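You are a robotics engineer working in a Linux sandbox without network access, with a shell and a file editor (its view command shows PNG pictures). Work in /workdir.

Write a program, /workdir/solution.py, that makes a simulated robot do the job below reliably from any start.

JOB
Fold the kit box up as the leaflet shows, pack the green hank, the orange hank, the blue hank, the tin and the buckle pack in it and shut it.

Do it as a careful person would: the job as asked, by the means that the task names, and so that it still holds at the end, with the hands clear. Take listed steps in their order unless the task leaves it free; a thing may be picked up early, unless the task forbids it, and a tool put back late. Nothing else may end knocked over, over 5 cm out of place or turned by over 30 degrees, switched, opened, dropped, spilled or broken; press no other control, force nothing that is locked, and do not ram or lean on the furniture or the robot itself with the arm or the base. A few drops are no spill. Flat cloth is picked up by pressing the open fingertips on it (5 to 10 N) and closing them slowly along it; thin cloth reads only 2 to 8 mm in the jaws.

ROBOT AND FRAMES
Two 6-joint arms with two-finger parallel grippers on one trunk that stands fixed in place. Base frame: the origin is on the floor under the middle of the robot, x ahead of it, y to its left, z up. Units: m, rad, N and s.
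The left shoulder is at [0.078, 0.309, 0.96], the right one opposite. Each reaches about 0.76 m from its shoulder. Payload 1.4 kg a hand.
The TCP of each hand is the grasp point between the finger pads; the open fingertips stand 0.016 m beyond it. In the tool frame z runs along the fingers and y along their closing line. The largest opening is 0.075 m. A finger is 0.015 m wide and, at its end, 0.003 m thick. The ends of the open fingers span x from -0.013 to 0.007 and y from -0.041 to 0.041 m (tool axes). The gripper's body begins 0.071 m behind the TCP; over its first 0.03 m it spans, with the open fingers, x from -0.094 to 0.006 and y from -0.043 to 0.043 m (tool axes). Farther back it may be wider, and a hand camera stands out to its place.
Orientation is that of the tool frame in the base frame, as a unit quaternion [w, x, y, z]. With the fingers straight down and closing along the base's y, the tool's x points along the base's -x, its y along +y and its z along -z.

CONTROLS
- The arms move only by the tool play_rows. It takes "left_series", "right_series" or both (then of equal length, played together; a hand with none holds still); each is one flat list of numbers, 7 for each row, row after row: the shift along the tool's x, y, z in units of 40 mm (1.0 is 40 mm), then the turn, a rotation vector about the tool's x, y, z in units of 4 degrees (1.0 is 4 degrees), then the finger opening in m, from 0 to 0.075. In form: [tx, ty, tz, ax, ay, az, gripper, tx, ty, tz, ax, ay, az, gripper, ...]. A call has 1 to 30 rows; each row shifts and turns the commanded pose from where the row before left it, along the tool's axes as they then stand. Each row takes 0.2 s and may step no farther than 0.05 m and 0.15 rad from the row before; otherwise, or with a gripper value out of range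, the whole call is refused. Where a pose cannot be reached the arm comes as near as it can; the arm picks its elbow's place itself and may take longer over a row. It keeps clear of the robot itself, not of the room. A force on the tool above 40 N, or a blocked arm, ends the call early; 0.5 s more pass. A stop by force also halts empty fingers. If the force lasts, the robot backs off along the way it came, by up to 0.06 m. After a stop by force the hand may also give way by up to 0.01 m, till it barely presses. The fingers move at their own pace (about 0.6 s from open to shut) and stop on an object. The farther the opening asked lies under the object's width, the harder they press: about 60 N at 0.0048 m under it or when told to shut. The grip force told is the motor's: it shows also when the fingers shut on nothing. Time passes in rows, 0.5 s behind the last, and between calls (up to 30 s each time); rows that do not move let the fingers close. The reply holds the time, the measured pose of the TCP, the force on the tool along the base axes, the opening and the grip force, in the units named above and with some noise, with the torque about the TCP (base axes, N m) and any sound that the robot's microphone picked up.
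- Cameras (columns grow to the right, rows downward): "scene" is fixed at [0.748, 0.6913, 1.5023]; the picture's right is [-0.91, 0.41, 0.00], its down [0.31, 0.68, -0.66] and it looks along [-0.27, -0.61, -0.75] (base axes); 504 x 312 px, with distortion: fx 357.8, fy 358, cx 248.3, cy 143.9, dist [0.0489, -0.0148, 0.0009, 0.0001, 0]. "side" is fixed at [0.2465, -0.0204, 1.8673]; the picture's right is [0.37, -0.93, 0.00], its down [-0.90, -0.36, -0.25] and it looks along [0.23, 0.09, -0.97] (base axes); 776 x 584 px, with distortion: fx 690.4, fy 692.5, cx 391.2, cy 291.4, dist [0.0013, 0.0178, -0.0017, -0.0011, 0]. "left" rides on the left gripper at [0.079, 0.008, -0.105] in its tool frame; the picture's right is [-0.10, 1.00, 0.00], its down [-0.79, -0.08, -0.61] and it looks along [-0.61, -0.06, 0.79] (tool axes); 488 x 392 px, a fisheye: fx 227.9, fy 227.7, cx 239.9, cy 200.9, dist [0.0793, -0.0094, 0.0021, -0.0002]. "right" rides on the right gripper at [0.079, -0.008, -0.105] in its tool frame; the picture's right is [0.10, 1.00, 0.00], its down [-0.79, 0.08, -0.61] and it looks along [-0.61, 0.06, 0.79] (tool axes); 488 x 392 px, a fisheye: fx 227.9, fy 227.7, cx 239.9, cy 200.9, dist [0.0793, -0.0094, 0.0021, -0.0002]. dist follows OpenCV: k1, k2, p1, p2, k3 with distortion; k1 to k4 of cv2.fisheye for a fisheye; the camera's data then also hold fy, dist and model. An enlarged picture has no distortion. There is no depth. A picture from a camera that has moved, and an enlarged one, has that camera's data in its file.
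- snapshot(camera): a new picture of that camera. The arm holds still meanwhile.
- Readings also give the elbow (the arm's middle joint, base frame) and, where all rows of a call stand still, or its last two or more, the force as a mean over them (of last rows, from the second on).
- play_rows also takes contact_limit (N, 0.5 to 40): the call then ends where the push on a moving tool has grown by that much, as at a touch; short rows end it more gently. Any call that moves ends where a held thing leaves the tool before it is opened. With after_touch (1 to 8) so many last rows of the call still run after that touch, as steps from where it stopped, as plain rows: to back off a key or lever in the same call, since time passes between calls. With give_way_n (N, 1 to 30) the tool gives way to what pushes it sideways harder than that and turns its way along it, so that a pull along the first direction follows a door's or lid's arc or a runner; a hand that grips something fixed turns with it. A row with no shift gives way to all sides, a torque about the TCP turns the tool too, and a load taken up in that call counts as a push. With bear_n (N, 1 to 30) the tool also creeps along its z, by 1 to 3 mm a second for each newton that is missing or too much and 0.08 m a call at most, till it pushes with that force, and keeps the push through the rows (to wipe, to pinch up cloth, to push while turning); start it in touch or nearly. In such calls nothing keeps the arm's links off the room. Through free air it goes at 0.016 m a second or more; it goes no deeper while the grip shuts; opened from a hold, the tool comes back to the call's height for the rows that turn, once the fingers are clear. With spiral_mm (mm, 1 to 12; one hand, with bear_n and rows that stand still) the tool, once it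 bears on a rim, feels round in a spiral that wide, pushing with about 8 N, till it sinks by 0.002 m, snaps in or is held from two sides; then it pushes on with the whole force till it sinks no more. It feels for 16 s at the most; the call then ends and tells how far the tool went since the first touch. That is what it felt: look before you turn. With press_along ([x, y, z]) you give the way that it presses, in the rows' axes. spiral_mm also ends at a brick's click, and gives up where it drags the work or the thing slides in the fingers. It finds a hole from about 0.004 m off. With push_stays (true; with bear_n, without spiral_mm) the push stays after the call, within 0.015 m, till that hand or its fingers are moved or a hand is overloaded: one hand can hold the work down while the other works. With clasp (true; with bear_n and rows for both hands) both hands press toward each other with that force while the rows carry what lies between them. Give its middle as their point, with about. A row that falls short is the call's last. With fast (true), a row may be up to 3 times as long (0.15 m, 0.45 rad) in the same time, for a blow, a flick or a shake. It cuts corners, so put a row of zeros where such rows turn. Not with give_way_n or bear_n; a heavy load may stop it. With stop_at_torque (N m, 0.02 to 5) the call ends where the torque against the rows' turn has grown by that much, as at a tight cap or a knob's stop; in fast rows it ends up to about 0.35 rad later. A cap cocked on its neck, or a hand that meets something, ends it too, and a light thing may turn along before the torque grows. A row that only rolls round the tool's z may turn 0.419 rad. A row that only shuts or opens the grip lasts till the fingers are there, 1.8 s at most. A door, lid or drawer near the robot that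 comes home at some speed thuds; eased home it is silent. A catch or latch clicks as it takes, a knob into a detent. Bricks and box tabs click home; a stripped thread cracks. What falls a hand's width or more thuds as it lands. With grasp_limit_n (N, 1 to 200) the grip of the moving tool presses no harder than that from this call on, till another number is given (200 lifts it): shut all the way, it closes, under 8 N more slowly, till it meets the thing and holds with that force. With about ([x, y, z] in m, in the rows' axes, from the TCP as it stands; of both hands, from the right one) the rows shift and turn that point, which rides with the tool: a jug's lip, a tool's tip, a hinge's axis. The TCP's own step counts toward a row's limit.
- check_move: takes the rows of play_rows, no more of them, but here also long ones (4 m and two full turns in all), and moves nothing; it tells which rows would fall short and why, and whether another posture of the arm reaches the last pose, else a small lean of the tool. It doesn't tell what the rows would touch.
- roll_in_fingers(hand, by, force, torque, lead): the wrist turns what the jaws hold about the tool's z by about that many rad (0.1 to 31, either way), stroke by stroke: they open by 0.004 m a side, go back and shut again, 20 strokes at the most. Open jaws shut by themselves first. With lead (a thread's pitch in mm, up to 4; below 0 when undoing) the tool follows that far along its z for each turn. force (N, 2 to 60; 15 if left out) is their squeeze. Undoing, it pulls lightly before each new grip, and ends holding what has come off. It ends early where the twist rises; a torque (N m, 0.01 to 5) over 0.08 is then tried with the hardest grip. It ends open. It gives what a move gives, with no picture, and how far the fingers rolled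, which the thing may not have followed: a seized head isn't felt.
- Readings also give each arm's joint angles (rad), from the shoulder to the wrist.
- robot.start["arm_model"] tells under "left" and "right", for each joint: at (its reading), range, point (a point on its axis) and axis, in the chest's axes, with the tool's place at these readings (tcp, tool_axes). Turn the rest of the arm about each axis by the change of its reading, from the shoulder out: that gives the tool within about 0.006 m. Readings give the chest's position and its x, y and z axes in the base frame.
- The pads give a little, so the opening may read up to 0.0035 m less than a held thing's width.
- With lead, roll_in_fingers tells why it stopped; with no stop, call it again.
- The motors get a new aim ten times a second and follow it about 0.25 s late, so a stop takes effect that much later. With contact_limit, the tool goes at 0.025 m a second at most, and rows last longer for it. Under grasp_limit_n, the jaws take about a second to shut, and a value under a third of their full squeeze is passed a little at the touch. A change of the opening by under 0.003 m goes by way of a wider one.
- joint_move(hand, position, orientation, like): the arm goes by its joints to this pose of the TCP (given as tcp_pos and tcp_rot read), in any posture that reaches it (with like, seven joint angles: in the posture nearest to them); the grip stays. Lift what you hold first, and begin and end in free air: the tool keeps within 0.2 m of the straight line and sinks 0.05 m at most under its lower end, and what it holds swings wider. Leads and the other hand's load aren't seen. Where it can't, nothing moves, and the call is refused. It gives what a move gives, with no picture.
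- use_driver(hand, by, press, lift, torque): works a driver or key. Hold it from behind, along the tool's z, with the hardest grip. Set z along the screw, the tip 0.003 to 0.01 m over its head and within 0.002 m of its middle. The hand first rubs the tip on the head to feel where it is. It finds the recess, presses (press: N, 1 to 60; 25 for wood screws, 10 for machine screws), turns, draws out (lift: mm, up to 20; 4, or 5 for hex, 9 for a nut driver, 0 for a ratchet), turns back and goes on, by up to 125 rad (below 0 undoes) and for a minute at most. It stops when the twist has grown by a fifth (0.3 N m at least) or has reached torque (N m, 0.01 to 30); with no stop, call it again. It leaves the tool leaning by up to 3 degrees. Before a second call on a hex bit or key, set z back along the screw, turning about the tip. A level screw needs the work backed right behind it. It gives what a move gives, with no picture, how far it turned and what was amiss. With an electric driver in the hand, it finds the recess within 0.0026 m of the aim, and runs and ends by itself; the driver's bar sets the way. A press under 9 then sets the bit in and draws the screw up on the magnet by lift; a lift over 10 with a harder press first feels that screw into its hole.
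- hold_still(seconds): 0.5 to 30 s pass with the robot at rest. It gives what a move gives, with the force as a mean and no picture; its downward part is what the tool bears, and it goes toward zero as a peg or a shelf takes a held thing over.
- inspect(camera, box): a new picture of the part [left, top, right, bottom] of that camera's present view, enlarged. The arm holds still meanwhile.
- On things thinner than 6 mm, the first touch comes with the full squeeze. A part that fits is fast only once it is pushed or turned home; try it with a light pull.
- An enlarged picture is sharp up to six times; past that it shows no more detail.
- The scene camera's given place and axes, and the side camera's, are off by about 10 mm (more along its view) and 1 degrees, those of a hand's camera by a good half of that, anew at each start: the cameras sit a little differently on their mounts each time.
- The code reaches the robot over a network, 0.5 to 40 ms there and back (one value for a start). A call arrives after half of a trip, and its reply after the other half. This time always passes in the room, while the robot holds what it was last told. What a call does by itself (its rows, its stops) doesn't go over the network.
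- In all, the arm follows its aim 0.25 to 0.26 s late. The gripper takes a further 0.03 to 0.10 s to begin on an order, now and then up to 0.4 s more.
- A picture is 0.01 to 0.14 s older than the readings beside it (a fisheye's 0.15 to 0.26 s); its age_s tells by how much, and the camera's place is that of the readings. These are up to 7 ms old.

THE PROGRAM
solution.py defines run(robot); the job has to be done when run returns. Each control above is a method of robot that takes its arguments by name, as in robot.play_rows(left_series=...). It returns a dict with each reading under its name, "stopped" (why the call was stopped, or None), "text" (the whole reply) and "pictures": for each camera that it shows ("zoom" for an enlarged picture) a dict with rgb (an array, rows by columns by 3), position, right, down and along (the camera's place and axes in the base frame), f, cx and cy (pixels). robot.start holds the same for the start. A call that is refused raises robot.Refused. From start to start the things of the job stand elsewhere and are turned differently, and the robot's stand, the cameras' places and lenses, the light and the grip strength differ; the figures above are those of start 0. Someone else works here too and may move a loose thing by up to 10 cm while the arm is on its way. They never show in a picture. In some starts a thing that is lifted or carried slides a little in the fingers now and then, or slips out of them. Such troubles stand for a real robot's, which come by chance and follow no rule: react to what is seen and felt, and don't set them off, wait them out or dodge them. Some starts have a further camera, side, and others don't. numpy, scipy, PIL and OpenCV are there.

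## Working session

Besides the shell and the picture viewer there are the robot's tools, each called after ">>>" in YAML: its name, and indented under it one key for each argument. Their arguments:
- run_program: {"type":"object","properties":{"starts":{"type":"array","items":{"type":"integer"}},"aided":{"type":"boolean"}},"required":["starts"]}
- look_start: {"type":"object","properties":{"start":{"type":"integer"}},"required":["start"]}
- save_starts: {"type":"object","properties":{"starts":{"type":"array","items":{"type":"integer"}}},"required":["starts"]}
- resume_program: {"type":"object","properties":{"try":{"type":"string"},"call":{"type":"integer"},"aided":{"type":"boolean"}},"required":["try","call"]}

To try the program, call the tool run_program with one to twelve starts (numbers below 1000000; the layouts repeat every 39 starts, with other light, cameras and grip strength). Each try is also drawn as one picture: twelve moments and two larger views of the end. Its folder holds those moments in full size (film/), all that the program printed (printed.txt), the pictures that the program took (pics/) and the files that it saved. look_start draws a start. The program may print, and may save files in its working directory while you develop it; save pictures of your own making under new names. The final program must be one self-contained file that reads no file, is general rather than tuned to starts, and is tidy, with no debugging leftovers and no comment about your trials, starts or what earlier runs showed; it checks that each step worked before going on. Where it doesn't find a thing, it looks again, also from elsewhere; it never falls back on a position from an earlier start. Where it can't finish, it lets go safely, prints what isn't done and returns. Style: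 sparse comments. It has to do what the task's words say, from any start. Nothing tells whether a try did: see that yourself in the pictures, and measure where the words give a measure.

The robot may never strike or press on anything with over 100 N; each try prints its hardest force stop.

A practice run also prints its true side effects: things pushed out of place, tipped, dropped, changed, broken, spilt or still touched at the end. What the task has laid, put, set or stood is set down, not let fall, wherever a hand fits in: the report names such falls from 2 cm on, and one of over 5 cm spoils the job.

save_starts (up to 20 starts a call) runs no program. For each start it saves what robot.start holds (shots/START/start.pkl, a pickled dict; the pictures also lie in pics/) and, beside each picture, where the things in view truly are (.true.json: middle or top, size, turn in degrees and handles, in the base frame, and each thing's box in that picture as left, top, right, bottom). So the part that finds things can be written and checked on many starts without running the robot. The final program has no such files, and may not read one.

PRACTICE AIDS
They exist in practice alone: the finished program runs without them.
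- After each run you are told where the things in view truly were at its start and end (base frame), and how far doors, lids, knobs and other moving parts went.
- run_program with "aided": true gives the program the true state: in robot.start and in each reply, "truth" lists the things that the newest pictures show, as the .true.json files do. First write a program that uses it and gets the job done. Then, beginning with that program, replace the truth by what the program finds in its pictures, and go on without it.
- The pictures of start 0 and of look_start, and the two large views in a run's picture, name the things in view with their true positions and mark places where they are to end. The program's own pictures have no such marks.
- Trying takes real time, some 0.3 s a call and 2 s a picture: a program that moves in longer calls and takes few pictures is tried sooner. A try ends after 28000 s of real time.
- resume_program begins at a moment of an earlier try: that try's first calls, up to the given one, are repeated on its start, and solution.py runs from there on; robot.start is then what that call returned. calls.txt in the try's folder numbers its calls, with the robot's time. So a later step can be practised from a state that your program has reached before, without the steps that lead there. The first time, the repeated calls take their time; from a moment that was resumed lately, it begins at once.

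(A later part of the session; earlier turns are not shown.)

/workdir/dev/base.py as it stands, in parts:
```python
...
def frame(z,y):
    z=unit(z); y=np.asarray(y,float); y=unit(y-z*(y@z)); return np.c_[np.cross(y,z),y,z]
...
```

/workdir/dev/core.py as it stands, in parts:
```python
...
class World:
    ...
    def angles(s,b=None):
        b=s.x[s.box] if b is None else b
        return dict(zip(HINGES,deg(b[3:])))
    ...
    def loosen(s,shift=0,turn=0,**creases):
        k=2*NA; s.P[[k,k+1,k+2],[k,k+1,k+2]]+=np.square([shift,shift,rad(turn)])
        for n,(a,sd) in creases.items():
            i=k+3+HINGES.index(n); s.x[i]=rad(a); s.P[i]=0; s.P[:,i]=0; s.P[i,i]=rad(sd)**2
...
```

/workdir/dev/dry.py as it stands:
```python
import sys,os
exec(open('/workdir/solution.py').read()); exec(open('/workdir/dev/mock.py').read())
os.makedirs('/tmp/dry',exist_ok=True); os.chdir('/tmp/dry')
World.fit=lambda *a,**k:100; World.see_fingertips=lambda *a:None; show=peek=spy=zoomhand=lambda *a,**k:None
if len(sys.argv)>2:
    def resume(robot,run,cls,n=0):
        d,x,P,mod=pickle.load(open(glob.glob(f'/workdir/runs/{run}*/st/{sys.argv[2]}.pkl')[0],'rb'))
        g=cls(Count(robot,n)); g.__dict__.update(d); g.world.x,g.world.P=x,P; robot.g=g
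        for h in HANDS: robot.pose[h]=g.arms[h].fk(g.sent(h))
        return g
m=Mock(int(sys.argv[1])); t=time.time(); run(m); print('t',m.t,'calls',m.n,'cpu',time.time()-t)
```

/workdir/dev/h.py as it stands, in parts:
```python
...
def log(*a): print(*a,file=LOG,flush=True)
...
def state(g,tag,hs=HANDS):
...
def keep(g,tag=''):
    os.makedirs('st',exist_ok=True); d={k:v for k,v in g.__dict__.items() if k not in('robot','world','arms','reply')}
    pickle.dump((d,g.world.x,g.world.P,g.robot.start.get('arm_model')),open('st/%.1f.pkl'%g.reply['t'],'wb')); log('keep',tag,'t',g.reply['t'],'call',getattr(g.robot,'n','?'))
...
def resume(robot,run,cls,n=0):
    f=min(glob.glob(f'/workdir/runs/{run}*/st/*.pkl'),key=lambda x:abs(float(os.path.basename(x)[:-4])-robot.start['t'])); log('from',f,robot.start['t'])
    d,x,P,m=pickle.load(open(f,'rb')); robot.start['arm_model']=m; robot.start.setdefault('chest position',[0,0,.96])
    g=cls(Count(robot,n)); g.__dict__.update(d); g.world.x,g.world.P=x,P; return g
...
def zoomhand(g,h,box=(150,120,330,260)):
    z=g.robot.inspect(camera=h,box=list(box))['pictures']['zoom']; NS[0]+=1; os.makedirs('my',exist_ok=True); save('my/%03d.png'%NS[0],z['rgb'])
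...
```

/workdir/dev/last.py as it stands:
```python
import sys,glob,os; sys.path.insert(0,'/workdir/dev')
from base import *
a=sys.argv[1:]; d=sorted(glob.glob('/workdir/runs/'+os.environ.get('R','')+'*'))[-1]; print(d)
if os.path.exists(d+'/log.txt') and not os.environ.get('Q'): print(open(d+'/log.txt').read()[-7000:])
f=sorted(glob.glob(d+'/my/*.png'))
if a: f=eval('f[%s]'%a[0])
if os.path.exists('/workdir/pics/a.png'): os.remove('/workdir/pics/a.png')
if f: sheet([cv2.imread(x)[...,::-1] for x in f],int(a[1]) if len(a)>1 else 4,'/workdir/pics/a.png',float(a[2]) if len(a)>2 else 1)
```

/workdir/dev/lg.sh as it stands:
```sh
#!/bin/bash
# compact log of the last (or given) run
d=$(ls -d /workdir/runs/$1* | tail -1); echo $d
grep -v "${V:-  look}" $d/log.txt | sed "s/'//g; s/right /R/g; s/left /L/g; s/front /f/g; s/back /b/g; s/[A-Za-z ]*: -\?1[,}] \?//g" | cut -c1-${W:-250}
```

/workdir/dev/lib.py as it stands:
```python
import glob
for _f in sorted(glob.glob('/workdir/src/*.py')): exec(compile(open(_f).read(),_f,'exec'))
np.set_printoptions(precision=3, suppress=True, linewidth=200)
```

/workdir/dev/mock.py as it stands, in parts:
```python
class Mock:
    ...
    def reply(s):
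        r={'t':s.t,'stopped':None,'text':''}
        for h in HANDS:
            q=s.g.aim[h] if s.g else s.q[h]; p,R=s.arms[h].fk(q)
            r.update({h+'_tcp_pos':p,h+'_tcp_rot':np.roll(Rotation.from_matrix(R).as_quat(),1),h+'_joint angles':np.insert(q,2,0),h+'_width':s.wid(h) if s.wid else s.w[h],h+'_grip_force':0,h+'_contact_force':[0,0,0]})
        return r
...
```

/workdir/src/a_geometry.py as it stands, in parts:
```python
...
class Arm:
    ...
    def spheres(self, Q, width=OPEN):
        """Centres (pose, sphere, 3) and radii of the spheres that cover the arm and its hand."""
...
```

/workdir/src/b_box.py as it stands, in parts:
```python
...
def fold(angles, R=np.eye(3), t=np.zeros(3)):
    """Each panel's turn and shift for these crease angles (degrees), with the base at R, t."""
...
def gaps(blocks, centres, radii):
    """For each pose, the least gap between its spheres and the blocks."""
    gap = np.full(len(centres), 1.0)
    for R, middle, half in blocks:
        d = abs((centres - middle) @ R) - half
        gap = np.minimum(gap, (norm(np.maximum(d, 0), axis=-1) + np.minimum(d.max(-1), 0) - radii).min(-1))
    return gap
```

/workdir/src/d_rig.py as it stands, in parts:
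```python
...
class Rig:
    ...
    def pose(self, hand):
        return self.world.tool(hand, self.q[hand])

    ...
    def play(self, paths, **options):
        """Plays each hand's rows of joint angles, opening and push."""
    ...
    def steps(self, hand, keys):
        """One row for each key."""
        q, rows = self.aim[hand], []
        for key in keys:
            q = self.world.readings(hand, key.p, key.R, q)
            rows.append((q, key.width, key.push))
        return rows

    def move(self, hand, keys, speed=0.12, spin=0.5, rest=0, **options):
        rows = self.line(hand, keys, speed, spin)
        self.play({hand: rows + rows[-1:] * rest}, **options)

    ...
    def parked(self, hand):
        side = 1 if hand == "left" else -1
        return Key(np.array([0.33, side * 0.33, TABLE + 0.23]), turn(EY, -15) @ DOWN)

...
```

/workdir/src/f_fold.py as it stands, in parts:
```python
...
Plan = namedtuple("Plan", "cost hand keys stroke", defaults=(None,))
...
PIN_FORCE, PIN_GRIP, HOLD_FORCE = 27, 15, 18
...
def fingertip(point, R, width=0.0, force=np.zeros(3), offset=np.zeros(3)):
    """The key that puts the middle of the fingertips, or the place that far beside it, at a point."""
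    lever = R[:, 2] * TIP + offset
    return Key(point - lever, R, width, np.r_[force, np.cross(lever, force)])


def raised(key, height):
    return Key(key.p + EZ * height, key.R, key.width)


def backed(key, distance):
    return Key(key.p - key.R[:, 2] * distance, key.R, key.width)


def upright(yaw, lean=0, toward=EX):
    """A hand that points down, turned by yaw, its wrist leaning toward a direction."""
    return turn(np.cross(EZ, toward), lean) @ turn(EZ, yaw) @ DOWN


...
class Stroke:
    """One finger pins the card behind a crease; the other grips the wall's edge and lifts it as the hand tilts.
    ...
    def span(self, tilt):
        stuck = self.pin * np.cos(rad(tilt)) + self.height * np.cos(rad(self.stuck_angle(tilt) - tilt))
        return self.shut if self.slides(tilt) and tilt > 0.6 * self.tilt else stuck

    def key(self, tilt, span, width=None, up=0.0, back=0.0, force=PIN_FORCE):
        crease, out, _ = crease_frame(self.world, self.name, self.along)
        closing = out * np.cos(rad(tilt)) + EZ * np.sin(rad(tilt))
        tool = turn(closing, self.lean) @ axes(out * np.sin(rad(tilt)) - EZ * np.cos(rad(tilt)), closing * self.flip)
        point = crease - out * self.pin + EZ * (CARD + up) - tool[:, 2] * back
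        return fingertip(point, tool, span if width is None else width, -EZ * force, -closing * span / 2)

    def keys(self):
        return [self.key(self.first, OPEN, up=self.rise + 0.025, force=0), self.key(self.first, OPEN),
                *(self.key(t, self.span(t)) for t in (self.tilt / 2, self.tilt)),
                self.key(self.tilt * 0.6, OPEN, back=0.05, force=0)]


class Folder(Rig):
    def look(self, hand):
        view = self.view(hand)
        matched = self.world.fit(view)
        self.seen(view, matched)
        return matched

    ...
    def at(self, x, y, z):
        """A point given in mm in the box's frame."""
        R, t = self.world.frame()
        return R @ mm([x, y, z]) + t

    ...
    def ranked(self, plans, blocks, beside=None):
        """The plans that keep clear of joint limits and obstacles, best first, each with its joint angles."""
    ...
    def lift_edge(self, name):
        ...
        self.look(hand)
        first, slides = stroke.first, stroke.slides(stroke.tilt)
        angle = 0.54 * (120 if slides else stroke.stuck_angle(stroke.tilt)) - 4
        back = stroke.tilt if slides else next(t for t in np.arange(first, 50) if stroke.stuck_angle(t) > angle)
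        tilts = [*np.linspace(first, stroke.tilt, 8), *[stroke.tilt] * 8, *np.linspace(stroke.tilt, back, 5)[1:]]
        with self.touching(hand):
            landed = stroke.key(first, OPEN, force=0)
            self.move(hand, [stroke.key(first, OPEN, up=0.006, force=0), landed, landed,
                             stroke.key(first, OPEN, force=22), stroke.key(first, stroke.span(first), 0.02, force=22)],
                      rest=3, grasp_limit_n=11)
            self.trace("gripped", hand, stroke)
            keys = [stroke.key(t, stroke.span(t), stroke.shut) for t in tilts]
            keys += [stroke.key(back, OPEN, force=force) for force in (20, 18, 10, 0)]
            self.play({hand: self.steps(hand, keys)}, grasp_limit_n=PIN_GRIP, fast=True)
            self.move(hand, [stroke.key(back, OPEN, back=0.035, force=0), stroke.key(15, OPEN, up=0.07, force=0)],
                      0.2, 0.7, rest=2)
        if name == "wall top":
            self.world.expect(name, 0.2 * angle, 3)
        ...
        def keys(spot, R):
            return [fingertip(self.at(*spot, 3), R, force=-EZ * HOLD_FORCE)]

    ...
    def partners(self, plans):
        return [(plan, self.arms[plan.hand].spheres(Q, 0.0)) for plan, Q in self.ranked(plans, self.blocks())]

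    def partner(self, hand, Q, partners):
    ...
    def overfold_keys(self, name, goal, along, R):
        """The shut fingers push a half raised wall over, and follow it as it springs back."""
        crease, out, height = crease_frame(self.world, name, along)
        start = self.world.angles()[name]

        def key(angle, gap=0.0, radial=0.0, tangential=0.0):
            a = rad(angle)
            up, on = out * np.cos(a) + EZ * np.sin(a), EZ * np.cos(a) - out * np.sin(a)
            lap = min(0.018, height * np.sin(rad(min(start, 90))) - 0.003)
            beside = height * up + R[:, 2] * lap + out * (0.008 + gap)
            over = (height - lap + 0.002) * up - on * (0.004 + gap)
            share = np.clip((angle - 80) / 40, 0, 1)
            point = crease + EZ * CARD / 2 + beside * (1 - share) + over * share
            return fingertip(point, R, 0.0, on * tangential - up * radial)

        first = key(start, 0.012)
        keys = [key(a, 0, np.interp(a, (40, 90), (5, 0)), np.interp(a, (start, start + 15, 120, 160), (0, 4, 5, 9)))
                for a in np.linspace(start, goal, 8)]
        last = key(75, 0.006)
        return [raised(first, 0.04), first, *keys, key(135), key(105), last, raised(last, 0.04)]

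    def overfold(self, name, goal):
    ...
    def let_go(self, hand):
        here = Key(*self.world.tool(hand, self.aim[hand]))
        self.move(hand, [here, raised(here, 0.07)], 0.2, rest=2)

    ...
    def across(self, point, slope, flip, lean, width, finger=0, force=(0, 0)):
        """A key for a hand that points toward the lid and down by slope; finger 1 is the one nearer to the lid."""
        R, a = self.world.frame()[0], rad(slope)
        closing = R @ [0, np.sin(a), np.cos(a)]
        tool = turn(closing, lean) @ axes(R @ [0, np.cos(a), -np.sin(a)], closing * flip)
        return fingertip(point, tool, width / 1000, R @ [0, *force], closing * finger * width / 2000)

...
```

>>> resume_program:
  try: "046_start10"
  call: 190
  aided: true

```text
start 10: the program ran to its end; ended at 402 s after 26 calls; force stops 0; side effects: none; picture: runs/051_start10/film.png
truly, at the start (base frame, m): kit box middle [0.41, -0.068, 0.741], turned 4.0 degrees; green hank middle [0.61, -0.254, 0.75], turned 169.0 degrees; kit box inside top [0.41, -0.066, 0.743], turned 4.0 degrees; orange hank middle [0.394, -0.451, 0.75], turned 175.0 degrees; blue hank middle [0.473, 0.386, 0.75], turned 14.0 degrees; tin middle [0.353, -0.39, 0.749], turned 160.0 degrees; buckle pack middle [0.289, 0.377, 0.749], turned -29.0 degrees; cord end fuser plug middle [0.28, 0.553, 0.83], turned 180.0 degrees; kit box left front ear middle [0.29, -0.185, 0.741], turned to -0.0 degrees (shut 90.0, open 0.0); kit box inner wall middle [0.422, -0.235, 0.741], turned to -0.0 degrees (shut 90.0, open 0.0); kit box wall top middle [0.42, -0.206, 0.741], turned to -0.0 degrees (shut 90.0, open 0.0); top right parts cabinet drawer middle [0.495, 0.665, 0.904], slid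 to 0.0 (shut 0.0, open 0.125); kit box front wall middle [0.418, -0.176, 0.741], turned to -0.0 degrees (shut 90.0, open 0.0); middle right parts cabinet drawer middle [0.495, 0.665, 0.84], slid to 0.0 (shut 0.0, open 0.125); kit box left side middle [0.282, -0.078, 0.741], turned to 0.0 degrees (shut 90.0, open 0.0); cord end fuser cord middle [0.279, 0.641, 0.76]
truly, at the end (base frame, m): kit box middle [0.425, -0.033, 0.742], turned -6.0 degrees; green hank middle [0.61, -0.254, 0.75], turned 169.0 degrees; kit box inside top [0.425, -0.032, 0.743], turned -6.0 degrees; orange hank middle [0.394, -0.451, 0.75], turned 175.0 degrees; blue hank middle [0.473, 0.386, 0.75], turned 14.0 degrees; tin middle [0.353, -0.39, 0.749], turned 160.0 degrees; buckle pack middle [0.289, 0.377, 0.749], turned -29.0 degrees; kit box wall top middle [0.418, -0.111, 0.795], turned to 87.7 degrees (shut 90.0, open 0.0); kit box inner wall middle [0.418, -0.108, 0.769], turned to 91.6 degrees (shut 90.0, open 0.0); kit box front wall middle [0.417, -0.115, 0.768], turned to 89.5 degrees (shut 90.0, open 0.0); kit box left side middle [0.324, -0.023, 0.768], turned to 89.1 degrees (shut 90.0, open 0.0); kit box left back ear middle [0.36, 0.052, 0.769], turned to 88.7 degrees (shut 90.0, open 0.0); kit box right side middle [0.527, -0.043, 0.768], turned to 89.1 degrees (shut 90.0, open 0.0); kit box right back ear middle [0.505, 0.04, 0.769], turned to 85.0 degrees (shut 90.0, open 0.0); kit box back wall middle [0.436, 0.075, 0.742], turned to -0.1 degrees (shut 90.0, open 0.0); kit box lid flap middle [0.455, 0.275, 0.742], turned to 0.4 degrees (shut 90.0, open 0.0)
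truly, parts that move: kit box left front ear turns from 90 (shut) to 0 (open) degrees: -0 at the start, -0 to 89.6 on the way, 89.6 at the end; kit box inner wall turns from 90 (shut) to 0 (open) degrees: -0 at the start, -0 to 107.6 on the way, 91.6 at the end; kit box wall top turns from 90 (shut) to 0 (open) degrees: -0 at the start, -0 to 87.8 on the way, 87.7 at the end; top right parts cabinet drawer slides from 0 (shut) to 125 (open) mm: 0 at the start, 0 to 0 on the way, 0 at the end; kit box front wall turns from 90 (shut) to 0 (open) degrees: -0 at the start, -0 to 89.9 on the way, 89.5 at the end; middle right parts cabinet drawer slides from 0 (shut) to 125 (open) mm: 0 at the start, 0 to 0 on the way, 0 at the end; kit box left side turns from 90 (shut) to 0 (open) degrees: 0 at the start, 0 to 89.1 on the way, 89.1 at the end; kit box right side turns from 90 (shut) to 0 (open) degrees: 88.6 at the start, 88.4 to 89.1 on the way, 89.1 at the end
```

```bash
cd /workdir; W=330 dev/lg.sh; Q=1 python3 dev/last.py ':' 2 1
```

```text
/workdir/runs/051_start10
from /workdir/runs/045_start10/st/344.6.pkl 359.8
363 h off L tip 77 -75 40 | miss 8 -4 16 | F 3 -1 17 | w 0.0 g 19 R tip -27 -141 149 | miss 2 -1 1 | F 1 2 0 | w 0.1 g 24 {Rside: 89, wall top: 71, inner wall: 108, fwall: 90, Rbear: 85, Lfear: 90, Lside: 88, Lbear: 89} [(0.425, -0.033, -6.0, 0)]
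365 off L tip 83 -76 126 | miss 2 -2 0 | F -1 1 -2 | w 0.0 g 19 R tip -27 -141 149 | miss 2 -0 0 | F 2 2 0 | w 0.1 g 24 {wall top: 71, Rside: 88, inner wall: 108, fwall: 90, Lfear: 90, Rbear: 85, Lside: 88, Lbear: 89} [(0.425, -0.033, -6.0, 0)]
keep  t 367.8 call 195
0.11722836479158191
374 press 0 18 R tip -4 -76 53 | miss 4 -1 4 | F 3 1 20 | w 0.1 g 24 heard: click, click {wall top: 80, inner wall: 99, fwall: 90, Lside: 89, Rside: 89, Lbear: 89, Rbear: 85} [(0.425, -0.033, -6.0, 0)]
376 off R tip -1 -78 128 | miss 1 0 -1 | F -1 0 -1 | w 0.1 g 24 {wall top: 80, inner wall: 99, fwall: 90, Lside: 89, Rside: 89, Lbear: 89, Rbear: 85} [(0.425, -0.033, -6.0, 0)]
0.11722836479158191
382 press 0 27 R tip -6 -77 50 | miss 6 0 7 | F -1 0 27 | w 0.1 g 24 {wall top: 84, inner wall: 95, fwall: 90, Lside: 89, Rside: 89, Lbear: 89, Rbear: 85} [(0.425, -0.033, -6.0, 0)]
385 off R tip -0 -77 128 | miss 0 0 -1 | F 0 1 -1 | w 0.1 g 24 {wall top: 85, inner wall: 95, fwall: 90, Lside: 89, Rside: 89, Lbear: 89, Rbear: 85} [(0.425, -0.033, -6.0, 0)]
0.11722836479158191
390 press 56 27 R tip 49 -77 49 | miss 7 0 8 | F -1 -1 26 | w 0.1 g 24 {wall top: 87, inner wall: 93, fwall: 90, Rside: 89, Rbear: 85, Lside: 89, Lbear: 89} [(0.425, -0.033, -6.0, 0)]
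393 off R tip 55 -79 130 | miss 1 2 -3 | F -1 -0 -2 | w 0.1 g 24 {wall top: 87, inner wall: 92, fwall: 90, Rside: 89, Rbear: 85, Lside: 89, Lbear: 89} [(0.425, -0.033, -6.0, 0)]
0.11722836479158191
400 press -56 27 R tip -61 -79 51 | miss 5 2 6 | F 0 0 28 | w 0.1 g 24 {wall top: 88, inner wall: 92, fwall: 90, Lside: 89, Lbear: 89, Rside: 89, Rbear: 85} [(0.425, -0.033, -6.0, 0)]
402 off R tip -58 -79 127 | miss 2 2 -0 | F -0 0 -2 | w 0.1 g 24 {wall top: 88, inner wall: 92, fwall: 90, Lside: 89, Lbear: 89, Rside: 89, Rbear: 85} [(0.425, -0.033, -6.0, 0)]
keep  t 402.2 call 216
/workdir/runs/051_start10
```

```bash
cd /workdir
cat > solution.py <<'E'
exec(open('/workdir/dev/h.py').read())
def run(robot):
    g=resume(robot,'051',Dev,216)
    try:
      for n in ('left wing','right wing','flap'):
        for h in HANDS:
            if g.push[h].any(): g.let_go(h)
        g.lift_edge(n)
        if g.world.angles()[n]<22: g.lift_edge(n)
        keep(g,n)
        g.overfold(n,172); keep(g,n)
    except Trouble as e: log(e)
E
python3 dev/dry.py 10 402.2 | grep -v look | cut -c1-200
```

```text
  stroke left wing flip -1 lean 0 tilt 34 along 0 pin 23.0 shut 17.3
5 gripped L tip -108 227 2 | miss 0 0 0 | F 0 0 0 | w 20.0 g 0 
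12 after L tip -110 227 83 | miss 0 -0 -0 | F 0 0 0 | w 75.0 g 0 
keep left wing t 12.000000000000002 call 222
overfold left wing left 0.0 0
19 rising L tip -122 227 27 | miss 0 -0 -0 | F 0 0 0 | w 0.0 g 0 R tip 20 160 3 | miss 0 -0 0 | F 0 0 0 | w 0.0 g 0 
23 over L tip -67 227 10 | miss 0 -0 0 | F 0 0 0 | w 0.0 g 0 R tip 20 160 3 | miss 0 -0 0 | F 0 0 0 | w 0.0 g 0 
25 after L tip -123 227 69 | miss -0 -0 -0 | F 0 0 0 | w 0.0 g 0 
keep left wing t 25.099999999999998 call 230
  stroke right wing flip 1 lean 0 tilt 34 along -1 pin 23.0 shut 17.3
33 gripped L tip 108 205 2 | miss 0 0 0 | F 0 0 0 | w 20.0 g 0 
40 after L tip 110 205 83 | miss 0 0 0 | F 0 0 0 | w 75.0 g 0 
keep right wing t 40.0 call 237
overfold right wing left 0.6 0
48 rising L tip 127 227 27 | miss 0 0 0 | F 0 0 0 | w 0.0 g 0 R tip -55 200 3 | miss 0 -0 -0 | F 0 0 0 | w 0.0 g 0 
52 over L tip 67 227 10 | miss 0 0 0 | F 0 0 0 | w 0.0 g 0 R tip -55 200 3 | miss 0 -0 -0 | F 0 0 0 | w 0.0 g 0 
54 after L tip 127 227 69 | miss 0 -0 0 | F 0 0 0 | w 0.0 g 0 
keep right wing t 54.3 call 245
  stroke flap flip 1 lean 0 tilt 34 along 0 pin 22.6 shut 17.0
64 gripped L tip -0 299 1 | miss -0 -0 -0 | F 0 0 0 | w 20.0 g 0 
70 after L tip -0 301 83 | miss -0 0 0 | F 0 0 0 | w 75.0 g 0 
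keep flap t 70.19999999999999 call 252
overfold flap left 0.0 0
77 rising L tip -0 313 27 | miss 0 0 0 | F 0 0 0 | w 0.0 g 0 R tip 0 160 3 | miss -0 -0 -0 | F 0 0 0 | w 0.0 g 0 
81 over L tip -0 257 10 | miss -0 0 0 | F 0 0 0 | w 0.0 g 0 R tip 0 160 3 | miss -0 -0 -0 | F 0 0 0 | w 0.0 g 0 
83 after L tip -0 313 69 | miss 0 -0 -0 | F 0 0 0 | w 0.0 g 0 
keep flap t 82.9 call 260
t 82.9 calls 29 cpu 4.279019594192505
```

>>> resume_program:
  try: "051_start10"
  call: 216
  aided: true

```text
start 10: the program ran to its end; ended at 531 s after 62 calls; force stops 0; side effects: kit right back ear is still touched; picture: runs/052_start10/film.png
truly, at the start (base frame, m): kit box middle [0.41, -0.068, 0.741], turned 4.0 degrees; green hank middle [0.61, -0.254, 0.75], turned 169.0 degrees; kit box inside top [0.41, -0.066, 0.743], turned 4.0 degrees; orange hank middle [0.394, -0.451, 0.75], turned 175.0 degrees; blue hank middle [0.473, 0.386, 0.75], turned 14.0 degrees; tin middle [0.353, -0.39, 0.749], turned 160.0 degrees; buckle pack middle [0.289, 0.377, 0.749], turned -29.0 degrees; cord end fuser plug middle [0.28, 0.553, 0.83], turned 180.0 degrees; kit box left front ear middle [0.29, -0.185, 0.741], turned to -0.0 degrees (shut 90.0, open 0.0); kit box inner wall middle [0.422, -0.235, 0.741], turned to -0.0 degrees (shut 90.0, open 0.0); kit box wall top middle [0.42, -0.206, 0.741], turned to -0.0 degrees (shut 90.0, open 0.0); top right parts cabinet drawer middle [0.495, 0.665, 0.904], slid to 0.0 (shut 0.0, open 0.125); kit box front wall middle [0.418, -0.176, 0.741], turned to -0.0 degrees (shut 90.0, open 0.0); middle right parts cabinet drawer middle [0.495, 0.665, 0.84], slid to 0.0 (shut 0.0, open 0.125); kit box left side middle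 [0.282, -0.078, 0.741], turned to 0.0 degrees (shut 90.0, open 0.0); cord end fuser cord middle [0.279, 0.641, 0.76]
truly, at the end (base frame, m): kit box middle [0.427, -0.065, 0.746], turned 1.0 degrees; green hank middle [0.61, -0.254, 0.75], turned 169.0 degrees; kit box inside top [0.427, -0.063, 0.747], turned 1.0 degrees; orange hank middle [0.394, -0.451, 0.75], turned 175.0 degrees; blue hank middle [0.473, 0.386, 0.75], turned 14.0 degrees; tin middle [0.353, -0.39, 0.749], turned 160.0 degrees; buckle pack middle [0.289, 0.377, 0.749], turned -29.0 degrees; kit box back wall middle [0.425, 0.043, 0.741], turned to 3.2 degrees (shut 90.0, open 0.0); kit box lid middle [0.423, 0.146, 0.742], turned to -0.1 degrees (shut 90.0, open 0.0); kit box lid flap middle [0.422, 0.22, 0.764], turned to 96.5 degrees (shut 90.0, open 0.0); kit box right back ear middle [0.497, 0.022, 0.767], turned to 79.0 degrees (shut 90.0, open 0.0); kit box left back ear middle [0.353, 0.014, 0.769], turned to 88.1 degrees (shut 90.0, open 0.0); kit box right lid wing middle [0.518, 0.151, 0.762], turned to 95.8 degrees (shut 90.0, open 0.0); kit box left lid wing middle [0.306, 0.148, 0.742], turned to 0.4 degrees (shut 90.0, open 0.0); kit box right side middle [0.528, -0.062, 0.772], turned to 91.5 degrees (shut 90.0, open 0.0); kit box left side middle [0.325, -0.065, 0.772], turned to 89.1 degrees (shut 90.0, open 0.0)
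truly, parts that move: kit box left front ear turns from 90 (shut) to 0 (open) degrees: -0 at the start, -0 to 89.7 on the way, 89.6 at the end; kit box inner wall turns from 90 (shut) to 0 (open) degrees: -0 at the start, -0 to 107.6 on the way, 91.6 at the end; kit box wall top turns from 90 (shut) to 0 (open) degrees: -0 at the start, -0 to 87.8 on the way, 87.5 at the end; top right parts cabinet drawer slides from 0 (shut) to 125 (open) mm: 0 at the start, 0 to 0 on the way, 0 at the end; kit box front wall turns from 90 (shut) to 0 (open) degrees: -0 at the start, -0 to 89.9 on the way, 89.5 at the end; middle right parts cabinet drawer slides from 0 (shut) to 125 (open) mm: 0 at the start, 0 to 0 on the way, 0 at the end; kit box left side turns from 90 (shut) to 0 (open) degrees: 0 at the start, 0 to 89.1 on the way, 89.1 at the end; kit box right side turns from 90 (shut) to 0 (open) degrees: 88.6 at the start, 88.4 to 91.5 on the way, 91.5 at the end
```

```bash
cd /workdir; cat > dev/lg.sh <<'E'
#!/bin/bash
# compact log of the last (or given) run; X = regex of creases to drop
d=$(ls -d /workdir/runs/$1* | tail -1); echo $d
grep -v "${V:-  look}" $d/log.txt | sed "s/'//g; s/right /R/g; s/left /L/g; s/front /f/g; s/back /b/g; s/[A-Za-z ]*: -\?1[,}] \?//g" | sed -E "s/[A-Za-z ]*(${X:-zzz}): -?[0-9]+,? ?//g" | cut -c1-${W:-250}
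E
X='ear|side|fwall|top|inner wall' W=260 dev/lg.sh
```

```text
/workdir/runs/052_start10
from /workdir/runs/051_start10/st/402.2.pkl 402.2
  stroke Lwing flip -1 lean 0 tilt 34 along 0 pin 23.0 shut 17.3
408 gripped L tip -118 228 -2 | miss 10 -1 4 | F 1 -1 19 | w 64.6 g 10 {} [(0.424, -0.033, -5.0, 0)]
415 after L tip -105 228 82 | miss 1 0 1 | F -0 1 -2 | w 75.2 g 0 {} [(0.422, -0.034, -5.0, 0)]
  stroke Lwing flip -1 lean 0 tilt 34 along 0 pin 23.0 shut 17.2
419 gripped L tip -117 228 -3 | miss 9 -1 4 | F -1 -2 20 | w 64.7 g 11 {} [(0.421, -0.034, -5.0, 0)]
426 after L tip -107 228 82 | miss 1 -0 0 | F 1 1 -2 | w 74.5 g 0 {} [(0.42, -0.034, -5.0, 0)]
keep Lwing t 426.1 call 228
overfold Lwing L0.0 0
435 rising L tip -79 225 48 | miss -55 2 -10 | F 0 -1 -3 | w 0.2 g 0 R tip 11 159 -3 | miss 8 2 6 | F 1 2 20 | w 0.1 g 24 {} [(0.42, -0.034, -5.0, 0)]
440 over L tip -49 236 2 | miss 0 -9 11 | F -4 1 4 | w 0.2 g 0 R tip 11 159 -3 | miss 8 2 5 | F 2 2 20 | w 0.1 g 24 {} [(0.42, -0.034, -5.0, 0)]
443 after L tip -124 230 89 | miss 1 -3 -1 | F -1 1 -2 | w 0.2 g 0 {} [(0.42, -0.034, -5.0, 0)]
keep Lwing t 442.6 call 236
  stroke Rwing flip 1 lean 0 tilt 34 along 0 pin 23.0 shut 17.3
452 gripped L tip 109 225 -5 | miss -2 2 7 | F 4 -0 19 | w 67.4 g 7 {} [(0.421, -0.034, -5.0, 0)]
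459 after L tip 113 226 83 | miss 1 -3 -0 | F -1 -1 -2 | w 74.8 g 0 {Rlid wing: 19,} [(0.419, -0.034, -5.0, 0)]
  stroke Rwing flip 1 lean -20 tilt 48 along 0 pin 24.8 shut 18.5
464 gripped L tip 104 227 -1 | miss 2 -0 5 | F 4 -1 18 | w 67.7 g 10 {Rlid wing: 20,} [(0.419, -0.034, -5.0, 0)]
470 after L tip 127 227 82 | miss -2 1 1 | F -3 1 1 | w 74.6 g 0 {Rlid wing: 37,} [(0.412, -0.037, -2.0, 0)]
keep Rwing t 470.4 call 249
overfold Rwing L0.6 0
482 rising L tip 110 225 25 | miss 11 2 3 | F 8 -1 0 | w 0.1 g 0 R tip -66 200 -1 | miss 10 -0 4 | F 1 3 19 | w 0.1 g 24 {Rlid wing: 86,} [(0.412, -0.037, -2.0, 0)]
486 over L tip 59 229 3 | miss 10 -2 6 | F 3 1 11 | w 0.1 g 0 R tip -66 201 -2 | miss 10 -0 5 | F -0 2 19 | w 0.1 g 24 {Rlid wing: 172,} [(0.412, -0.037, -2.0, 0)]
488 after L tip 124 225 63 | miss 3 -1 4 | F -1 -0 -3 | w 0.1 g 0 {Rlid wing: 98,} [(0.412, -0.037, -2.0, 0)]
keep Rwing t 488.3 call 257
  stroke flap flip 1 lean 0 tilt 34 along 0 pin 22.6 shut 17.0
498 gripped L tip -4 301 -4 | miss 4 -2 6 | F 1 -0 22 | w 69.6 g 8 {Rlid wing: 98,} [(0.413, -0.035, -2.0, 0)]
504 after L tip 1 311 83 | miss 2 -2 -1 | F 0 -1 -2 | w 75.1 g 0 {lid flap: 21, Rlid wing: 96,} [(0.413, -0.046, -2.0, 0)]
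  stroke flap flip 1 lean 0 tilt 41 along -1 pin 25.3 shut 18.8
509 gripped L tip -61 296 -0 | miss 6 0 5 | F 2 1 20 | w 67.8 g 11 {lid flap: 21, Rlid wing: 96,} [(0.413, -0.046, -2.0, 0)]
516 after L tip -53 313 84 | miss -0 -2 -1 | F 4 -2 -3 | w 74.6 g 0 {lid flap: 34, Rlid wing: 96,} [(0.415, -0.059, -1.0, 0)]
keep flap t 516.0 call 270
overfold flap L0.0 0
524 rising L tip -7 299 28 | miss 7 10 -1 | F -1 3 -3 | w 0.1 g 0 R tip -2 154 -1 | miss -2 6 4 | F -6 -0 24 | w 0.1 g 24 {lid flap: 77, bwall: 2,Rlid wing: 96,} [(0.424, -0.062, 0.0, 2)]
528 over L tip -9 257 4 | miss 9 2 6 | F -0 1 8 | w 0.1 g 0 R tip -0 154 -2 | miss -4 6 5 | F -6 0 25 | w 0.1 g 24 {lid flap: 172, bwall: 3,Rlid wing: 96,} [(0.427, -0.065, 1.0, 3)]
531 after L tip 1 320 66 | miss 2 0 2 | F -2 -0 -3 | w 0.1 g 0 {bwall: 3, lid flap: 96,Rlid wing: 96,} [(0.427, -0.065, 1.0, 3)]
keep flap t 530.8 call 278
```

```bash
cd /workdir
cat > solution.py <<'E'
exec(open('/workdir/dev/h.py').read())
def run(robot):
    g=resume(robot,'051',Dev,216); hand='left'
    try:
        s=Stroke(g.world,'left wing',0,-1,0,34); first=s.first
        g.go({hand:s.keys()[0],'right':g.parked('right')}); g.look(hand)
        landed=s.key(first,OPEN,force=0)
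        def tr(t):
            state(g,t,[hand]); R=g.world.frame()[0].T@g.pose(hand)[1]; log('   tilt',deg(np.arcsin(R[2,1]*s.flip)).round(1),'lean',deg(np.arcsin(R[2,0])).round(1),'T',g.reply[hand+'_torque']); zoomhand(g,hand,(130,150,370,310))
        g.move(hand,[s.key(first,OPEN,up=.006,force=0),landed,landed],rest=2); tr('landed')
        g.move(hand,[s.key(first,OPEN,force=22)],rest=2); tr('pressed')
        g.move(hand,[s.key(first,s.span(first),.02,force=22)],rest=3,grasp_limit_n=11); tr('grip')
        for t in (4,10,16,24):
            g.play({hand:g.steps(hand,[s.key(t,s.span(t),s.shut,force=23)]*3)},grasp_limit_n=15); tr('t%d'%t)
    except Trouble as e: log(e)
E
```

```text
(no output)
```

>>> resume_program:
  try: "051_start10"
  call: 216
  aided: true

```text
start 10: the program ran to its end; ended at 415 s after 16 calls; force stops 0; side effects: kit lid is still touched; picture: runs/053_start10/film.png
truly, at the start (base frame, m): kit box middle [0.41, -0.068, 0.741], turned 4.0 degrees; green hank middle [0.61, -0.254, 0.75], turned 169.0 degrees; kit box inside top [0.41, -0.066, 0.743], turned 4.0 degrees; orange hank middle [0.394, -0.451, 0.75], turned 175.0 degrees; blue hank middle [0.473, 0.386, 0.75], turned 14.0 degrees; tin middle [0.353, -0.39, 0.749], turned 160.0 degrees; buckle pack middle [0.289, 0.377, 0.749], turned -29.0 degrees; cord end fuser plug middle [0.28, 0.553, 0.83], turned 180.0 degrees; kit box left front ear middle [0.29, -0.185, 0.741], turned to -0.0 degrees (shut 90.0, open 0.0); kit box inner wall middle [0.422, -0.235, 0.741], turned to -0.0 degrees (shut 90.0, open 0.0); kit box wall top middle [0.42, -0.206, 0.741], turned to -0.0 degrees (shut 90.0, open 0.0); top right parts cabinet drawer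 middle [0.495, 0.665, 0.904], slid to 0.0 (shut 0.0, open 0.125); kit box front wall middle [0.418, -0.176, 0.741], turned to -0.0 degrees (shut 90.0, open 0.0); middle right parts cabinet drawer middle [0.495, 0.665, 0.84], slid to 0.0 (shut 0.0, open 0.125); kit box left side middle [0.282, -0.078, 0.741], turned to 0.0 degrees (shut 90.0, open 0.0); cord end fuser cord middle [0.279, 0.641, 0.76]
truly, at the end (base frame, m): kit box middle [0.419, -0.034, 0.742], turned -5.0 degrees; green hank middle [0.61, -0.254, 0.75], turned 169.0 degrees; kit box inside top [0.419, -0.032, 0.743], turned -5.0 degrees; orange hank middle [0.394, -0.451, 0.75], turned 175.0 degrees; blue hank middle [0.473, 0.386, 0.75], turned 14.0 degrees; tin middle [0.353, -0.39, 0.749], turned 160.0 degrees; buckle pack middle [0.289, 0.377, 0.749], turned -29.0 degrees; kit box left lid wing middle [0.321, 0.19, 0.742], turned to 0.7 degrees (shut 90.0, open 0.0); kit box lid middle [0.437, 0.177, 0.741], turned to 0.0 degrees (shut 90.0, open 0.0); kit box lid flap middle [0.446, 0.275, 0.742], turned to 0.4 degrees (shut 90.0, open 0.0); kit box back wall middle [0.429, 0.074, 0.742], turned to -0.1 degrees (shut 90.0, open 0.0); kit box left back ear middle [0.354, 0.051, 0.768], turned to 88.7 degrees (shut 90.0, open 0.0); kit box right lid wing middle [0.555, 0.17, 0.742], turned to 0.3 degrees (shut 90.0, open 0.0); kit box right back ear middle [0.499, 0.041, 0.769], turned to 85.0 degrees (shut 90.0, open 0.0); kit box left side middle [0.318, -0.025, 0.768], turned to 89.1 degrees (shut 90.0, open 0.0); kit box right side middle [0.521, -0.042, 0.768], turned to 89.1 degrees (shut 90.0, open 0.0)
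truly, parts that move: kit box left front ear turns from 90 (shut) to 0 (open) degrees: -0 at the start, -0 to -0 on the way, -0 at the end; kit box inner wall turns from 90 (shut) to 0 (open) degrees: -0 at the start, -0 to 91.6 on the way, 91.6 at the end; kit box wall top turns from 90 (shut) to 0 (open) degrees: -0 at the start, -0 to 87.7 on the way, 87.6 at the end; top right parts cabinet drawer slides from 0 (shut) to 125 (open) mm: 0 at the start, 0 to 0 on the way, 0 at the end; kit box front wall turns from 90 (shut) to 0 (open) degrees: -0 at the start, -0 to 89.5 on the way, 89.5 at the end; middle right parts cabinet drawer slides from 0 (shut) to 125 (open) mm: 0 at the start, 0 to 0 on the way, 0 at the end; kit box left side turns from 90 (shut) to 0 (open) degrees: 0 at the start, 0 to 89.1 on the way, 89.1 at the end; kit box left back ear turns from 90 (shut) to 0 (open) degrees: 88.7 at the start, 88.7 to 88.7 on the way, 88.7 at the end
```

```bash
cd /workdir; X='ear|side|fwall|top|inner wall' W=260 dev/lg.sh; Q=1 python3 dev/last.py '1:' 3 .6
```

```text
/workdir/runs/053_start10
from /workdir/runs/051_start10/st/402.2.pkl 402.2
406 landed L tip -116 229 2 | miss 5 -2 -1 | F -1 1 5 | w 74.7 g 0 {} [(0.425, -0.033, -6.0, 0)]
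   tilt -1.8 lean 0.6 T [-0.06, -0.01, -0.01]
408 pressed L tip -123 227 -3 | miss 11 -0 5 | F -0 1 22 | w 75.1 g 2 {} [(0.425, -0.033, -6.0, 0)]
   tilt -0.6 lean -0.1 T [-0.05, -0.67, -0.04]
410 grip L tip -118 229 -2 | miss 10 -2 4 | F -1 -2 21 | w 64.1 g 15 {} [(0.425, -0.033, -5.0, 0)]
   tilt -0.1 lean 0.6 T [0.08, -0.54, -0.01]
412 t4 L tip -112 229 0 | miss 4 -2 5 | F 1 -1 21 | w 49.7 g 0 {} [(0.423, -0.033, -5.0, 0)]
   tilt 5.1 lean 0.3 T [0.21, -0.48, 0.16]
413 t10 L tip -105 228 1 | miss -2 -1 7 | F 4 -2 18 | w 32.2 g 0 {} [(0.421, -0.033, -5.0, 0)]
   tilt 10.0 lean 0.0 T [0.13, -0.09, 0.12]
414 t16 L tip -97 227 2 | miss -9 -0 11 | F 3 -1 18 | w 17.1 g 0 {} [(0.419, -0.034, -5.0, 0)]
   tilt 14.4 lean -0.4 T [0.2, -0.05, 0.09]
415 t24 L tip -94 227 2 | miss -9 -0 14 | F -1 -0 18 | w 16.8 g 0 {} [(0.419, -0.034, -5.0, 0)]
   tilt 22.1 lean -0.4 T [0.18, 0.0, 0.09]
/workdir/runs/053_start10
```

View /workdir/pics/a.png

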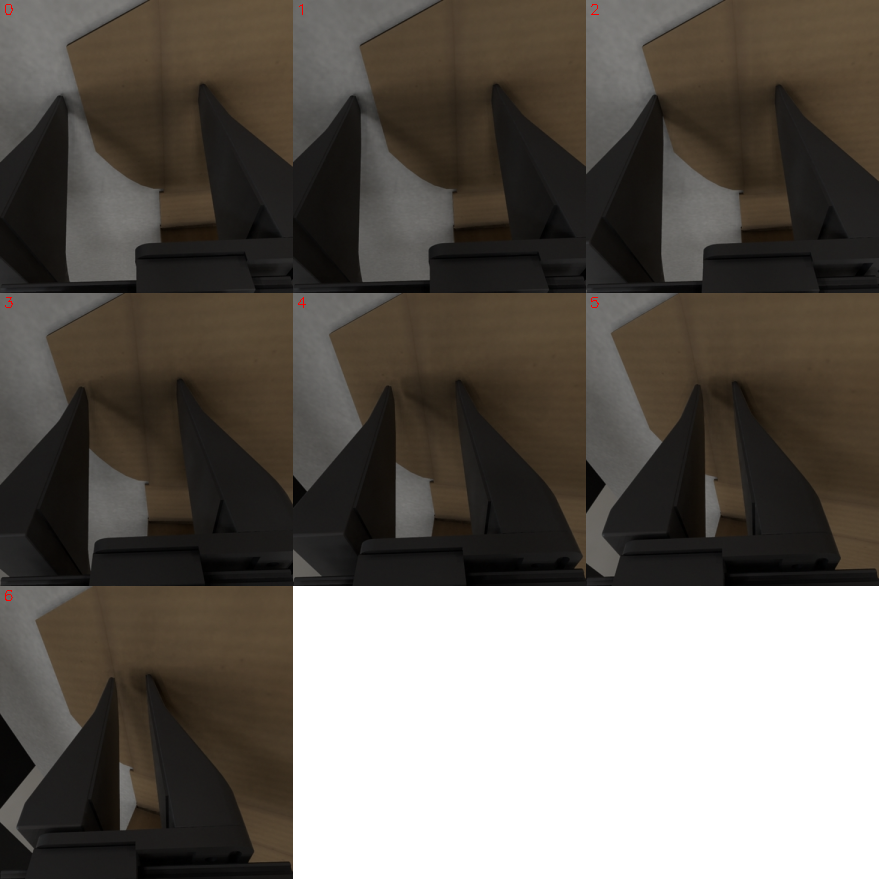

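```bash
cd /workdir; python3 - <<'E'
s=open('src/f_fold.py').read()
s=s.replace("def key(self, tilt, span, width=None, up=0.0, back=0.0, force=PIN_FORCE):","def key(self, tilt, span, width=None, up=0.0, back=0.0, force=PIN_FORCE, heel=False):")
s=s.replace("""        return fingertip(point, tool, span if width is None else width, -EZ * force, -closing * span / 2)
""","""        key = fingertip(point, tool, span if width is None else width, -EZ * force, -closing * span / 2)
        share = 0.35 if heel and self.rise < 0.005 else 0
        return key._replace(push=key.push + np.r_[0, 0, 0, np.cross(closing * span * share, -EZ * force)])
""")
s=s.replace("""                             stroke.key(first, OPEN, force=22), stroke.key(first, stroke.span(first), 0.02, force=22)],
                      rest=3, grasp_limit_n=11)""","""                             stroke.key(first, OPEN, force=24, heel=True),
                             stroke.key(first, stroke.span(first), 0.02, force=24, heel=True)], rest=4, grasp_limit_n=14)""")
s=s.replace("np.interp(a, (40, 90), (5, 0)), np.interp(a, (start, start + 15, 120, 160), (0, 4, 5, 9)))","np.interp(a, (15, 45, 90), (9, 5, 0)), np.interp(a, (15, 45, 120, 160), (2, 4, 5, 9)))")
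s=s.replace("for a in np.linspace(start, goal, 8)]","for a in np.interp(range(8), (0, 3, 7), (start, 80, goal))]")
s=s.replace("""        return [(plan, self.arms[plan.hand].spheres(Q, 0.0)) for plan, Q in self.ranked(plans, self.blocks())]
""","""        \"\"\"The feasible plans with their spheres; the fingers above their tips have to be clear too.\"\"\"
        blocks, found = self.blocks(), []
        for plan, Q in self.ranked(plans, blocks):
            centres, radii = self.arms[plan.hand].spheres(Q, 0.0)
            if gaps(blocks, centres[:1, -8:-4], radii[-8:-4])[0] > 0.006:
                found.append((plan, (centres, radii)))
        return found
""")
s+='''
    def lid_point(self, x, back, lid, y, depth=0, panel="lid"):
        angles = {**self.world.angles(), "back wall": back, "lid": lid}
        E, t = fold(angles, *self.world.frame())[panel]
        return E @ mm([x, y, depth]) + t

    def raise_keys(self, x, flip, lean):
        """The hand pinches the flap and lifts the lid by it."""
        def key(back, slope, width):
            return self.across(self.lid_point(x, back, 0, 305, 1.5, "flap"), slope, flip, lean, width)

        first, last = key(0, 88, 50), key(24, 68, 50)
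        keys = [key(back, 88 - 0.8 * back, 0) for back in (0, 12, 24, 36, 48, 36, 24)]
        return [backed(first, 0.05), first, *keys, last, backed(last, 0.05)]

    def shut_keys(self, x, R):
        """The shut fingers push the lid over from behind."""
        angles = self.world.angles()
        start = angles["back wall"] + angles["lid"]

        def key(total, gap=0.0, force=0.0):
            back = min(total - angles["lid"], 90)
            beside = self.lid_point(x, back, total - back, 288) + R[:, 2] * 0.025 + self.world.frame()[0][:, 1] * (0.01 + gap)
            over = self.lid_point(x, back, total - back, 265, -4)
            share = np.clip((total - 80) / 40, 0, 1)
            on = self.world.frame()[0] @ [0, -np.sin(rad(total)), np.cos(rad(total))]
            return fingertip(beside * (1 - share) + over * share, R, 0.0, on * force)

        first = key(start, 0.015)
        return [raised(first, 0.05), first, *(key(total, 0, 2) for total in (start, 45, 60, 75, 90, 105, 120, 135, 150, 165, 180))]

    def rim_plans(self):
        """Plans to press on a side's top edge, with the hand leaning out of the lid's way."""
        def keys(s, y, R):
            return [fingertip(self.at(s * 100, y, 52), R, force=-EZ * 14)]

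        R = self.world.frame()[0]
        return [Plan(abs(lean - 35) / 30 + abs(y + 10) / 60, hand, partial(keys, s, y, R @ upright(yaw, lean, EX * s)))
                for s in (-1, 1) for y in (-10, -35) for lean in (25, 35, 45) for yaw in range(0, 360, 45) for hand in HANDS]
'''
open('src/f_fold.py','w').write(s)
E
cat > solution.py <<'E'
exec(open('/workdir/dev/h.py').read())
def run(robot):
    g=resume(robot,'052',Dev,278)
    try:
        g.let_go('right'); g.world.loosen(.01,3)
        g.lift_edge('left wing'); keep(g)
        g.overfold('left wing',150)
        for h in HANDS:
            if g.push[h].any(): g.let_go(h)
        g.go({h:g.parked(h) for h in HANDS}); g.look('left'); g.look('right'); state(g,'done'); keep(g)
    except Trouble as e: log(e)
E
python3 dev/dry.py 10 530.8 | grep -v look | cut -c1-200
```

```text
  stroke left wing flip -1 lean 0 tilt 34 along 0 pin 23.0 shut 17.3
8 gripped L tip -108 227 2 | miss 0 -0 0 | F 0 0 0 | w 20.0 g 0 
15 after L tip -110 227 83 | miss -0 0 0 | F 0 0 0 | w 75.0 g 0 
keep  t 14.700000000000001 call 285
overfold left wing left 0.2 1
22 rising L tip -126 249 25 | miss -0 0 0 | F 0 0 0 | w 0.0 g 0 R tip 20 160 3 | miss 0 -0 0 | F 0 0 0 | w 0.0 g 0 
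26 over L tip -72 249 20 | miss -0 -0 -0 | F 0 0 0 | w 0.0 g 0 R tip 20 160 3 | miss 0 -0 0 | F 0 0 0 | w 0.0 g 0 
28 after L tip -123 249 69 | miss 0 0 0 | F 0 0 0 | w 0.0 g 0 
33 done L tip -66 389 215 | miss 0 -0 -0 | F 0 0 0 | w 0.0 g 0 R tip -90 -270 215 | miss 0 0 0 | F 0 0 0 | w 0.0 g 0 
keep  t 33.400000000000006 call 297
t 33.400000000000006 calls 12 cpu 2.053595781326294
```

>>> resume_program:
  try: "052_start10"
  call: 278
  aided: true

```text
start 10: the program ran to its end; ended at 570 s after 19 calls; force stops 0; side effects: none; picture: runs/054_start10/film.png
truly, at the start (base frame, m): kit box middle [0.41, -0.068, 0.741], turned 4.0 degrees; green hank middle [0.61, -0.254, 0.75], turned 169.0 degrees; kit box inside top [0.41, -0.066, 0.743], turned 4.0 degrees; orange hank middle [0.394, -0.451, 0.75], turned 175.0 degrees; blue hank middle [0.473, 0.386, 0.75], turned 14.0 degrees; tin middle [0.353, -0.39, 0.749], turned 160.0 degrees; buckle pack middle [0.289, 0.377, 0.749], turned -29.0 degrees; cord end fuser plug middle [0.28, 0.553, 0.83], turned 180.0 degrees; kit box left front ear middle [0.29, -0.185, 0.741], turned to -0.0 degrees (shut 90.0, open 0.0); kit box inner wall middle [0.422, -0.235, 0.741], turned to -0.0 degrees (shut 90.0, open 0.0); kit box wall top middle [0.42, -0.206, 0.741], turned to -0.0 degrees (shut 90.0, open 0.0); top right parts cabinet drawer middle [0.495, 0.665, 0.904], slid to 0.0 (shut 0.0, open 0.125); kit box front wall middle [0.418, -0.176, 0.741], turned to -0.0 degrees (shut 90.0, open 0.0); middle right parts cabinet drawer middle [0.495, 0.665, 0.84], slid to 0.0 (shut 0.0, open 0.125); kit box left side middle [0.282, -0.078, 0.741], turned to 0.0 degrees (shut 90.0, open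 0.0); cord end fuser cord middle [0.279, 0.641, 0.76]
truly, at the end (base frame, m): kit box middle [0.425, -0.064, 0.742], turned -1.0 degrees; green hank middle [0.61, -0.254, 0.75], turned 169.0 degrees; kit box inside top [0.425, -0.062, 0.743], turned -1.0 degrees; orange hank middle [0.394, -0.451, 0.75], turned 175.0 degrees; blue hank middle [0.473, 0.386, 0.75], turned 14.0 degrees; tin middle [0.353, -0.39, 0.749], turned 160.0 degrees; buckle pack middle [0.289, 0.377, 0.749], turned -29.0 degrees; kit box lid flap middle [0.429, 0.221, 0.764], turned to 96.5 degrees (shut 90.0, open 0.0); kit box wall top middle [0.424, -0.142, 0.795], turned to 87.3 degrees (shut 90.0, open 0.0); kit box left lid wing middle [0.311, 0.152, 0.746], turned to 12.7 degrees (shut 90.0, open 0.0); cord end fuser plug middle [0.28, 0.553, 0.83], turned 180.0 degrees; kit box front wall middle [0.424, -0.146, 0.768], turned to 89.5 degrees (shut 90.0, open 0.0); kit box lid middle [0.428, 0.147, 0.741], turned to 0.1 degrees (shut 90.0, open 0.0); kit box inner wall middle [0.424, -0.139, 0.769], turned to 91.9 degrees (shut 90.0, open 0.0); kit box right lid wing middle [0.523, 0.15, 0.762], turned to 95.8 degrees (shut 90.0, open 0.0); kit box left side middle [0.323, -0.063, 0.768], turned to 89.1 degrees (shut 90.0, open 0.0)
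truly, parts that move: kit box left front ear turns from 90 (shut) to 0 (open) degrees: -0 at the start, -0 to -0 on the way, -0 at the end; kit box inner wall turns from 90 (shut) to 0 (open) degrees: -0 at the start, -0 to 91.9 on the way, 91.9 at the end; kit box wall top turns from 90 (shut) to 0 (open) degrees: -0 at the start, -0 to 87.7 on the way, 87.3 at the end; top right parts cabinet drawer slides from 0 (shut) to 125 (open) mm: 0 at the start, 0 to 0 on the way, 0 at the end; kit box front wall turns from 90 (shut) to 0 (open) degrees: -0 at the start, -0 to 89.5 on the way, 89.5 at the end; middle right parts cabinet drawer slides from 0 (shut) to 125 (open) mm: 0 at the start, 0 to 0 on the way, 0 at the end; kit box left side turns from 90 (shut) to 0 (open) degrees: 0 at the start, 0 to 89.1 on the way, 89.1 at the end; kit box left back ear turns from 90 (shut) to 0 (open) degrees: 88.7 at the start, 88.1 to 88.7 on the way, 88.1 at the end
```

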